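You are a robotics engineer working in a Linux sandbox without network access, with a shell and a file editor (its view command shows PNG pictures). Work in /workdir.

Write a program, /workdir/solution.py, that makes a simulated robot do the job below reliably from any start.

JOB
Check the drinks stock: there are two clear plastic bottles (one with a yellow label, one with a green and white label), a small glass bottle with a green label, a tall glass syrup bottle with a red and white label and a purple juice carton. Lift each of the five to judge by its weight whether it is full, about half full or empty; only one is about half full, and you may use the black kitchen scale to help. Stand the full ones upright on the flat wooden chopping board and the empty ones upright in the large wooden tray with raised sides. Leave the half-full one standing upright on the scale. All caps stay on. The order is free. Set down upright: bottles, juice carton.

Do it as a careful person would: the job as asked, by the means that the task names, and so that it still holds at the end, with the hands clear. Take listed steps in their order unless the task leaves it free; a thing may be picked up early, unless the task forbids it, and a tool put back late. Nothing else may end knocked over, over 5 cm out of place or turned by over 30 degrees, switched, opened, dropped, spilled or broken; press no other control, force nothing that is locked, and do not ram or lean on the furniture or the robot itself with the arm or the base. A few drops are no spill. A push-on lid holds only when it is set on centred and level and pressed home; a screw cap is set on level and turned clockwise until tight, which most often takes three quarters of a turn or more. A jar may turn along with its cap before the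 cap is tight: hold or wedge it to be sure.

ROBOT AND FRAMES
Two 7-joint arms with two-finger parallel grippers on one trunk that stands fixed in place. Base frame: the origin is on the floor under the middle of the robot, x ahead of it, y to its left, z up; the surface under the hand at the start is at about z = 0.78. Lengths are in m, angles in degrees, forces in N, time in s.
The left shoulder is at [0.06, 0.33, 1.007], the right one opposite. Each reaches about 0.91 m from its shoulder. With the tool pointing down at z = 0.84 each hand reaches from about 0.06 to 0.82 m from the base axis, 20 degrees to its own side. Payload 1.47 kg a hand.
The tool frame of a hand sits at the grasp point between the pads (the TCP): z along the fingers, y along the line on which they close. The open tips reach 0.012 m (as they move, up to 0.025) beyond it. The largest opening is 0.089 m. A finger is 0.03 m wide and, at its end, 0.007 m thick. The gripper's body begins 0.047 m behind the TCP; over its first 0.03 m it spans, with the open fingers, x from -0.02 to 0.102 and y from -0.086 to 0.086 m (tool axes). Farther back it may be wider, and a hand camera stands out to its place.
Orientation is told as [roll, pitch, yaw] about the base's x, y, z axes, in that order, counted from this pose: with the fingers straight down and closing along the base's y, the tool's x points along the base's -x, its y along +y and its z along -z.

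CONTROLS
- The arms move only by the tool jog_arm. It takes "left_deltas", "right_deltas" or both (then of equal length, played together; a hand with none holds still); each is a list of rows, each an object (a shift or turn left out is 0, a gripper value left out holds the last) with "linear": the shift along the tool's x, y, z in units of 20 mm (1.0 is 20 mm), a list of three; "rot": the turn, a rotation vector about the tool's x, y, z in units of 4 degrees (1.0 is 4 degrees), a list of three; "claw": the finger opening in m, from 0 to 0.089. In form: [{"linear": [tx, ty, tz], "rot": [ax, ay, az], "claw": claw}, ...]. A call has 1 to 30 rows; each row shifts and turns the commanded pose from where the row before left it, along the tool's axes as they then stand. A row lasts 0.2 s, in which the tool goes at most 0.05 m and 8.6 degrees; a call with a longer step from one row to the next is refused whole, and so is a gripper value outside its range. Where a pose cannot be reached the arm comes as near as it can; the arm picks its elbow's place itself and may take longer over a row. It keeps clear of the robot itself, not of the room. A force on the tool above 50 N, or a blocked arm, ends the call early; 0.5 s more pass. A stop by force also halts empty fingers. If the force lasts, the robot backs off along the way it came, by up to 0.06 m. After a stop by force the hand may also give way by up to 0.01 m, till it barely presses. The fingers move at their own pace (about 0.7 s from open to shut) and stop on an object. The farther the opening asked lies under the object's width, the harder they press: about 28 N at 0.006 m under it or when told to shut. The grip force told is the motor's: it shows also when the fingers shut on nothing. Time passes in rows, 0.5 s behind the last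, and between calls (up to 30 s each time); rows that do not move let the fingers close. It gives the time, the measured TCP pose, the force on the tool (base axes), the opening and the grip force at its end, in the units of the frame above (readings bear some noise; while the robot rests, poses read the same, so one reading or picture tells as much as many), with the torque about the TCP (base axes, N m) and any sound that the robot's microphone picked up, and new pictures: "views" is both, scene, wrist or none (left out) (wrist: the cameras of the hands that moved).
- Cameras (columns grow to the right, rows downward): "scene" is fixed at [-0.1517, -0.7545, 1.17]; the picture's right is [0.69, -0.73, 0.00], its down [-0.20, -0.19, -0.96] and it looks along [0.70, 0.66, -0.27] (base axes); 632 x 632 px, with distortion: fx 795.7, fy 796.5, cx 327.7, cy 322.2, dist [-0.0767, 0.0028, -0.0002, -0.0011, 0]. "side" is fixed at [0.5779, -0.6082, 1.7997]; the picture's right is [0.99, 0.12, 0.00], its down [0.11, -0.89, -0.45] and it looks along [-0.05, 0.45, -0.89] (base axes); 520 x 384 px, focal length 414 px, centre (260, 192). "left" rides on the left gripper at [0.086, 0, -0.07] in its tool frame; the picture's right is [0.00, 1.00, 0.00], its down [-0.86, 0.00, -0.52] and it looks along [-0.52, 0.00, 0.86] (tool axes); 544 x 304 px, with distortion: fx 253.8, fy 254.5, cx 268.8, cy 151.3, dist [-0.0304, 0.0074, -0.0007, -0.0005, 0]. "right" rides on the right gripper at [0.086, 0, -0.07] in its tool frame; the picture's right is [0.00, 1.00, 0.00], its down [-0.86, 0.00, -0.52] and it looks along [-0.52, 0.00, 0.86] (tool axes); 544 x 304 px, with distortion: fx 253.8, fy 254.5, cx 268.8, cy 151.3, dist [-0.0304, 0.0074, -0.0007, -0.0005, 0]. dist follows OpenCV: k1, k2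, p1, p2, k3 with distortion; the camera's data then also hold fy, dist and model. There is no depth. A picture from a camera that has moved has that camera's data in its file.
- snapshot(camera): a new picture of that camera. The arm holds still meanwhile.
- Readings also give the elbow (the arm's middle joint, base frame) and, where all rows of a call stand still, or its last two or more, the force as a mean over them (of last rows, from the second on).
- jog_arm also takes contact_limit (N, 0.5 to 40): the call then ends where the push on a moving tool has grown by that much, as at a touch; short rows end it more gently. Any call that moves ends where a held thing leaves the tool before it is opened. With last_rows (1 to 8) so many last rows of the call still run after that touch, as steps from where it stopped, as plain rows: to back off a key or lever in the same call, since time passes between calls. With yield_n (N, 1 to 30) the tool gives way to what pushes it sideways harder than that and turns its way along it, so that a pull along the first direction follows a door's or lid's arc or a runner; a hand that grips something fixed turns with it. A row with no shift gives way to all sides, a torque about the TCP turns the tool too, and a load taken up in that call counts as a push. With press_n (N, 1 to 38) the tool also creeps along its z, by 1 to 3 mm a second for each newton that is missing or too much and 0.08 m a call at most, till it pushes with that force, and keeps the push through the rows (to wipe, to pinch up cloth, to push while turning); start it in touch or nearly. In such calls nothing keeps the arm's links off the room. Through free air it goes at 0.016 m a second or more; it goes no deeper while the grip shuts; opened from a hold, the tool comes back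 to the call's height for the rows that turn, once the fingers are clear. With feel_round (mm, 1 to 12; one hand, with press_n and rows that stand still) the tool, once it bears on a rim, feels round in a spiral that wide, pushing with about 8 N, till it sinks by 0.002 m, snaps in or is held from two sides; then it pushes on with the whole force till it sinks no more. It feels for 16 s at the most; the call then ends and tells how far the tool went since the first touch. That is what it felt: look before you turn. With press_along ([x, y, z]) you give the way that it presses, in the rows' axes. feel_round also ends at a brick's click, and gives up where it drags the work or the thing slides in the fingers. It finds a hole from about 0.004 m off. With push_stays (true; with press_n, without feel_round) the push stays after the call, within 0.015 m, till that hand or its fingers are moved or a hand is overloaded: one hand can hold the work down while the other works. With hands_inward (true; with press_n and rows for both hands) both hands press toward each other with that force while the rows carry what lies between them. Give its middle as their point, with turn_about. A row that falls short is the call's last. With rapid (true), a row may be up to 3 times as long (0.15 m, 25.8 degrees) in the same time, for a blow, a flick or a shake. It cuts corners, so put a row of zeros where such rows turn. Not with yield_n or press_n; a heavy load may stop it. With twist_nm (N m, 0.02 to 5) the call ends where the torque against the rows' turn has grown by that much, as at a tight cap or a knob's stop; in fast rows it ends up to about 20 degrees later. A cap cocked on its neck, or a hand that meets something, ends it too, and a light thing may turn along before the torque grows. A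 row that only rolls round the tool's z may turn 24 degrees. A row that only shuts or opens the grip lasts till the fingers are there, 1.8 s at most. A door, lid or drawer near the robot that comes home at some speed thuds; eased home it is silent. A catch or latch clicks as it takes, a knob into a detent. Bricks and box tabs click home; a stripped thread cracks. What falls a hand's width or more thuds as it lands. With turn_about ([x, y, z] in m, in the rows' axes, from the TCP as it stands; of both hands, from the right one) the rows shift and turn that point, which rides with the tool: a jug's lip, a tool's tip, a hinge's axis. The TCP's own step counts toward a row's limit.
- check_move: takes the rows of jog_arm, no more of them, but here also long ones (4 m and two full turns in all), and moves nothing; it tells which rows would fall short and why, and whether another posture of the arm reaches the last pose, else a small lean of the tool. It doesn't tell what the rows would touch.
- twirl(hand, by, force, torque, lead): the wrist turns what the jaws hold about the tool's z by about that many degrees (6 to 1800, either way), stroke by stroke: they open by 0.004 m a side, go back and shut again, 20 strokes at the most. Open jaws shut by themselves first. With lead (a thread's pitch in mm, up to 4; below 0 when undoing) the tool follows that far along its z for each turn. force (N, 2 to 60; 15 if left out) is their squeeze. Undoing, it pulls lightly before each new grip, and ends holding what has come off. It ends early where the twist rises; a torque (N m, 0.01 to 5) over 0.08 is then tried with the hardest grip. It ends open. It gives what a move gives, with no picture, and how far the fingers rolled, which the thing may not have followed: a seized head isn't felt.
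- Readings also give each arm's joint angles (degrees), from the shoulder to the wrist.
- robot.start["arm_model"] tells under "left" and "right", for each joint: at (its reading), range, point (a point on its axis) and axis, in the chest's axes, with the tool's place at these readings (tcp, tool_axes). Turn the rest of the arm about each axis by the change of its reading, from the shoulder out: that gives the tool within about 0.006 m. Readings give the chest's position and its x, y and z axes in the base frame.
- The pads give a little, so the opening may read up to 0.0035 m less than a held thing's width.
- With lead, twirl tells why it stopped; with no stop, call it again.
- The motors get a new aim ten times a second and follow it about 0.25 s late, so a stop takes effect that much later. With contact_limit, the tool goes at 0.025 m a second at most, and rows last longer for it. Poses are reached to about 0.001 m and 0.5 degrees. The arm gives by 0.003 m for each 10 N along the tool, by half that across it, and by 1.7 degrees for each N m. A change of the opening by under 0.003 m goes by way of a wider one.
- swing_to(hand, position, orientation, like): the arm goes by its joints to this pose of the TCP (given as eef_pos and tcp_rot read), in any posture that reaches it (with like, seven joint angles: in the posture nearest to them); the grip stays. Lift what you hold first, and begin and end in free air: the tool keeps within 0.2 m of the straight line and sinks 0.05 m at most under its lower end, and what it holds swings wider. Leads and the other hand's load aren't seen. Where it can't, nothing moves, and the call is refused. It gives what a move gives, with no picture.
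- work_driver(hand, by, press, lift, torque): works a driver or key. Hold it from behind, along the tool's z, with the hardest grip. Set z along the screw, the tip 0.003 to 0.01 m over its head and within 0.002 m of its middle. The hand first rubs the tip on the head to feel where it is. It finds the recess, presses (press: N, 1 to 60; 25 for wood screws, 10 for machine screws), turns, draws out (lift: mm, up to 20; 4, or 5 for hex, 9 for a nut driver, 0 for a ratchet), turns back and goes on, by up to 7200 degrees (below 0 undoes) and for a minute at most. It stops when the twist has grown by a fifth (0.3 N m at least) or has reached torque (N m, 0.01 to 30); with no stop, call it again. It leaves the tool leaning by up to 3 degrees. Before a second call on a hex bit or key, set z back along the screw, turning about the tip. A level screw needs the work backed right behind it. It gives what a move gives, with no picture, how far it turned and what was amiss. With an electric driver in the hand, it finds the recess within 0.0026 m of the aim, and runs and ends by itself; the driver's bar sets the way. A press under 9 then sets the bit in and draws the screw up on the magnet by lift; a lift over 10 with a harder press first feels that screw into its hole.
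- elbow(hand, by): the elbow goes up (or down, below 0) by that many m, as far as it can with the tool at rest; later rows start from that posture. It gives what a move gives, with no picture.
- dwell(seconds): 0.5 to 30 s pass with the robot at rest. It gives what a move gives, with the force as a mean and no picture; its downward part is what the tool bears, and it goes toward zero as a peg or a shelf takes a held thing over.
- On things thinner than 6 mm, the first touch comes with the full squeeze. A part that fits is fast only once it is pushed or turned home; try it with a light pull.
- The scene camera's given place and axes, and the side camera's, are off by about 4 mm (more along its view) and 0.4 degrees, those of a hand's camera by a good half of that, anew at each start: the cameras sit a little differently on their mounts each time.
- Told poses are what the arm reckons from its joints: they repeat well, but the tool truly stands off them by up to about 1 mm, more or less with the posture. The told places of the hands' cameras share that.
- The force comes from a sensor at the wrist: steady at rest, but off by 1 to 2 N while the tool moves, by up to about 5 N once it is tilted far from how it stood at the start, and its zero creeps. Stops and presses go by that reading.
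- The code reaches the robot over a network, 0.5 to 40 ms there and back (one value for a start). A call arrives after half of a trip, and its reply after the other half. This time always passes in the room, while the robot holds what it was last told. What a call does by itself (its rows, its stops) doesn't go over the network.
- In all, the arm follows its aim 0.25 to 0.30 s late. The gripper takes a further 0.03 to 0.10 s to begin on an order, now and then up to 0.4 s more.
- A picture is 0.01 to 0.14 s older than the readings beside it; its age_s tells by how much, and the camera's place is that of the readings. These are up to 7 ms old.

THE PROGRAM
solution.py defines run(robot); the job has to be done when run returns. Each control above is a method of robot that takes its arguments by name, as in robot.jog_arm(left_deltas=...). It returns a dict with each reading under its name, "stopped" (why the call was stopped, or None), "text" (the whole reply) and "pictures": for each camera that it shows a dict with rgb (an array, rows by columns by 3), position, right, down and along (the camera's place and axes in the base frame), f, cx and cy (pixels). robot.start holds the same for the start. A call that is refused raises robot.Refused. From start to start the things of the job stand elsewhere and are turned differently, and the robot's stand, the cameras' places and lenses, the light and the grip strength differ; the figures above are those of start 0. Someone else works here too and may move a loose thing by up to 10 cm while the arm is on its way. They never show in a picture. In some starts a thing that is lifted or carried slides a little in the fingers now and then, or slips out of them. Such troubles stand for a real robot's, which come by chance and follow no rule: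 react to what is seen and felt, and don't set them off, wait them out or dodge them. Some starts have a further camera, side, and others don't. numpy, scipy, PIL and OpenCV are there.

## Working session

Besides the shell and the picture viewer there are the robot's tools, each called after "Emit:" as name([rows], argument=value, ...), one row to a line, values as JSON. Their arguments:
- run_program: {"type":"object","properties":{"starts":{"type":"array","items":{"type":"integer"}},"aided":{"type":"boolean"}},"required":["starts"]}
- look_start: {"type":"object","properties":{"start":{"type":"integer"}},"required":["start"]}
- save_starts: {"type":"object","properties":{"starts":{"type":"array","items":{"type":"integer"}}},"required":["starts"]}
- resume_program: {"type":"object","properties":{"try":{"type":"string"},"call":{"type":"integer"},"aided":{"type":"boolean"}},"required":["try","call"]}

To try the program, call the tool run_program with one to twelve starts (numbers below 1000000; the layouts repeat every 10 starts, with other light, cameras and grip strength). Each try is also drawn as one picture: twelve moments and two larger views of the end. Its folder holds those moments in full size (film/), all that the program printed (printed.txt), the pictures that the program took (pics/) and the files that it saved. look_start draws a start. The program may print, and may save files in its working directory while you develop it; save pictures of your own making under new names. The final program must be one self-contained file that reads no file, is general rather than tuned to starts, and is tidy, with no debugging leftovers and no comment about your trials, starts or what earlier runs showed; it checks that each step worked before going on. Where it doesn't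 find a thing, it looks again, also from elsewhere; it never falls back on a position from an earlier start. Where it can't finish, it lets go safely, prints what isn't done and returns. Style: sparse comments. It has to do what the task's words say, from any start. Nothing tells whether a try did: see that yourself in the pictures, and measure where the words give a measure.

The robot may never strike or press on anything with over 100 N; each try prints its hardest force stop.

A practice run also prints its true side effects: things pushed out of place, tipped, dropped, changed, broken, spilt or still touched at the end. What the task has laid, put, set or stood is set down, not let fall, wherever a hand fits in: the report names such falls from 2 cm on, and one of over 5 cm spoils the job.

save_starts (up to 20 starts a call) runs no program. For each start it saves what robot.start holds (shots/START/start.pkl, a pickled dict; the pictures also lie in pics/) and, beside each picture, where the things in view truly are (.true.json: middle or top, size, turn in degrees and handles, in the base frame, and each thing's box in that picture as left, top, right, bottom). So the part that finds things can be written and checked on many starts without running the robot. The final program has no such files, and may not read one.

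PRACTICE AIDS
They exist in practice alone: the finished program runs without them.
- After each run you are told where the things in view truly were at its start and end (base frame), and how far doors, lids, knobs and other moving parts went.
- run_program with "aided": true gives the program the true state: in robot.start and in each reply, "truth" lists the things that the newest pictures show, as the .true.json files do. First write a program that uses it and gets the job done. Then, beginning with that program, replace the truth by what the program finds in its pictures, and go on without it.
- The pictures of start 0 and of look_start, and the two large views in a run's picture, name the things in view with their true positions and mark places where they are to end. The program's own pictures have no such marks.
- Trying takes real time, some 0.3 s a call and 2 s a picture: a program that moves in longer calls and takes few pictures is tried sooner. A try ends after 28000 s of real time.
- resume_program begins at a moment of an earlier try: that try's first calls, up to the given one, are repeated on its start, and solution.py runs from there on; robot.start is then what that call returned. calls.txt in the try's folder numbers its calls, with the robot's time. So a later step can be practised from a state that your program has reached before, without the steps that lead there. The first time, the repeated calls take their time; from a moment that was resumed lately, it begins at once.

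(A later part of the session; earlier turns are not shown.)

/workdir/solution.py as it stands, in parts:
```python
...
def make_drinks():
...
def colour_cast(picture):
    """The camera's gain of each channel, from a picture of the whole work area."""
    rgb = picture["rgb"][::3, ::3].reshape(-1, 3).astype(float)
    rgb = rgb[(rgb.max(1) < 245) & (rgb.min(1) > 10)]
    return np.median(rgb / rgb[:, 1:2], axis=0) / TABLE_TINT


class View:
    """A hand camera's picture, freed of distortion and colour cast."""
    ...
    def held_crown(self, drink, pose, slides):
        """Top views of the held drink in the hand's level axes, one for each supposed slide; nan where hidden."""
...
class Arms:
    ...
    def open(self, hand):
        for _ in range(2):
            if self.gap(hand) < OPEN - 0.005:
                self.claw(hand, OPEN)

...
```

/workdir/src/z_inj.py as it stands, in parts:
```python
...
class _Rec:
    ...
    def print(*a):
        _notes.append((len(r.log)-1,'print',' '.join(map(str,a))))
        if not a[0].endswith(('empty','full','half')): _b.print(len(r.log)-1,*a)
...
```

View /tmp/c67b.png

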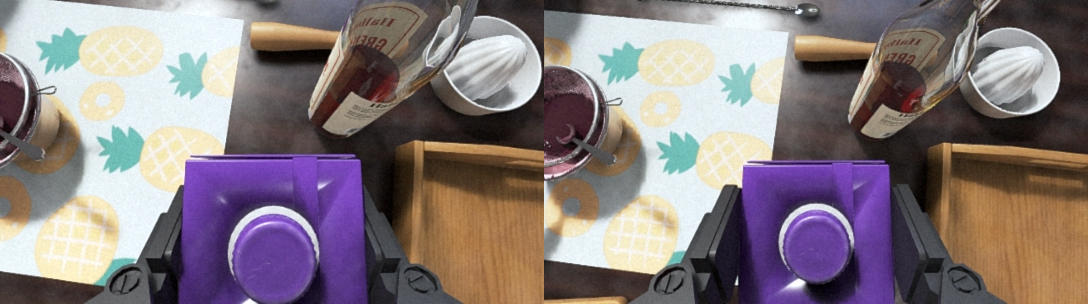

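```bash
cd /workdir && cat runs/015_start67/pics/055_right.json | head -c 900; echo; cat > /tmp/sl.py <<'EOF'
import glob,json,sys,re,numpy as np
from PIL import Image
sys.path.insert(0,'/workdir')
import solution as S
def load(f):
    j=json.load(open(f[:-4]+'.json')); j['rgb']=np.array(Image.open(f).convert('RGB')); return j
def pose_of(j):
    C=np.array([j['right'],j['down'],j['along']]).T
    Ct=np.array([[0,1,0],[-0.857,0,-0.515],[-0.515,0,0.857]]).T
    A=C@np.linalg.inv(Ct); tcp=np.array(j['position'])-A@[0.086,0,-0.07]
    return np.r_[tcp,np.degrees([np.arctan2(A[0,1],-A[1,1]),np.arctan2(A[2,0],-A[2,2])])],A
for d in sorted(glob.glob('runs/015_start*')):
    names=[l.split(':')[0] for l in open(d+'/printed.txt') if ' g, ' in l]
    fs=sorted(f for f in glob.glob(d+'/pics/*.png') if not f.split('/')[-1].startswith('000'))
    js=[load(f) for f in fs]; ps=[pose_of(j) for j in js]; hs=[f.split('_')[-1][:-4] for f in fs]
    out=[];k=0
    for i in range(1,len(fs)-1):
        if hs[i-1]==hs[i]==hs[i+1] and np.linalg.norm(ps[i][0][:3]-ps[i-1][0][:3])<0.004 and abs(ps[i+1][0][2]-ps[i][0][2]-0.035)<0.008:
            dr=next(x for x in S.make_drinks() if x.name==names[k]);k+=1
            cast=S.colour_cast(next(j for j,h in zip(js,hs) if h==hs[i]))
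            V=lambda n:S.View(js[n],cast,ps[n][0][:3],ps[n][1],dr.width)
            ref=V(i).held_crown(dr,ps[i][0],[0.0]); sl=np.arange(0,0.036,0.001); r=[]
            for n in [i+1]+([i+2] if hs[i+3]!=hs[i] and hs[i+2]==hs[i] else []):
                e=np.nanmean(np.abs(V(n).held_crown(dr,ps[n][0],sl)-ref),axis=(1,2)); r.append(f"{e.argmin()}"+("?" if e.min()>.25 else ""))
            out.append(dr.name.split()[-2 if 'plastic' in dr.name else 0]+':'+'/'.join(r))
    print(d[-2:],len(names),k,' '.join(out))
EOF
python /tmp/sl.py
```

```text
{"position": [0.701, -0.0214, 1.0955], "right": [0.1194, -0.9929, 0.0048], "down": [-0.9801, -0.1187, -0.1591], "along": [0.1585, 0.0143, -0.9873], "f": 253.8, "cx": 268.8, "cy": 151.3, "fy": 254.5, "dist": [-0.0304, 0.0074, -0.0007, -0.0005, 0], "model": "radial", "age_s": 0.034}
60 5 5 yellow:0/0 green:0/0 juice:0/8 small:0/2 syrup:1/1
61 5 5 green:0/0 yellow:0/0 small:0/1 juice:0/1 syrup:1/2
62 5 5 green:0/0 small:0/2 yellow:0/0 juice:0/3 syrup:1/7
63 5 5 green:0/0 yellow:0/0 juice:0/2 small:0/0 syrup:2/5
64 5 5 green:0/0 yellow:0/0 juice:0/1 small:0/1 syrup:1/2
65 5 5 yellow:0/0 green:0/0 juice:0/3 small:0/1 syrup:1/1
66 5 5 green:1/0 yellow:0/0 juice:0/5 small:0/1 syrup:1/3
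67 6 6 yellow:0/1 juice:20 green:0/0 small:0/5 juice:0/7 syrup:2/8
68 5 5 green:0/0 yellow:0/0 juice:0/1 small:0/1 syrup:2/2
69 5 5 yellow:0/0 small:0/2 green:0/0 juice:0/2 syrup:1/2
70 5 5 yellow:0/1 green:0/0 juice:0/1 small:0/2 syrup:0/9
71 5 5 green:0/0 yellow:0/0 small:0/4 juice:0/1 syrup:1/6
```

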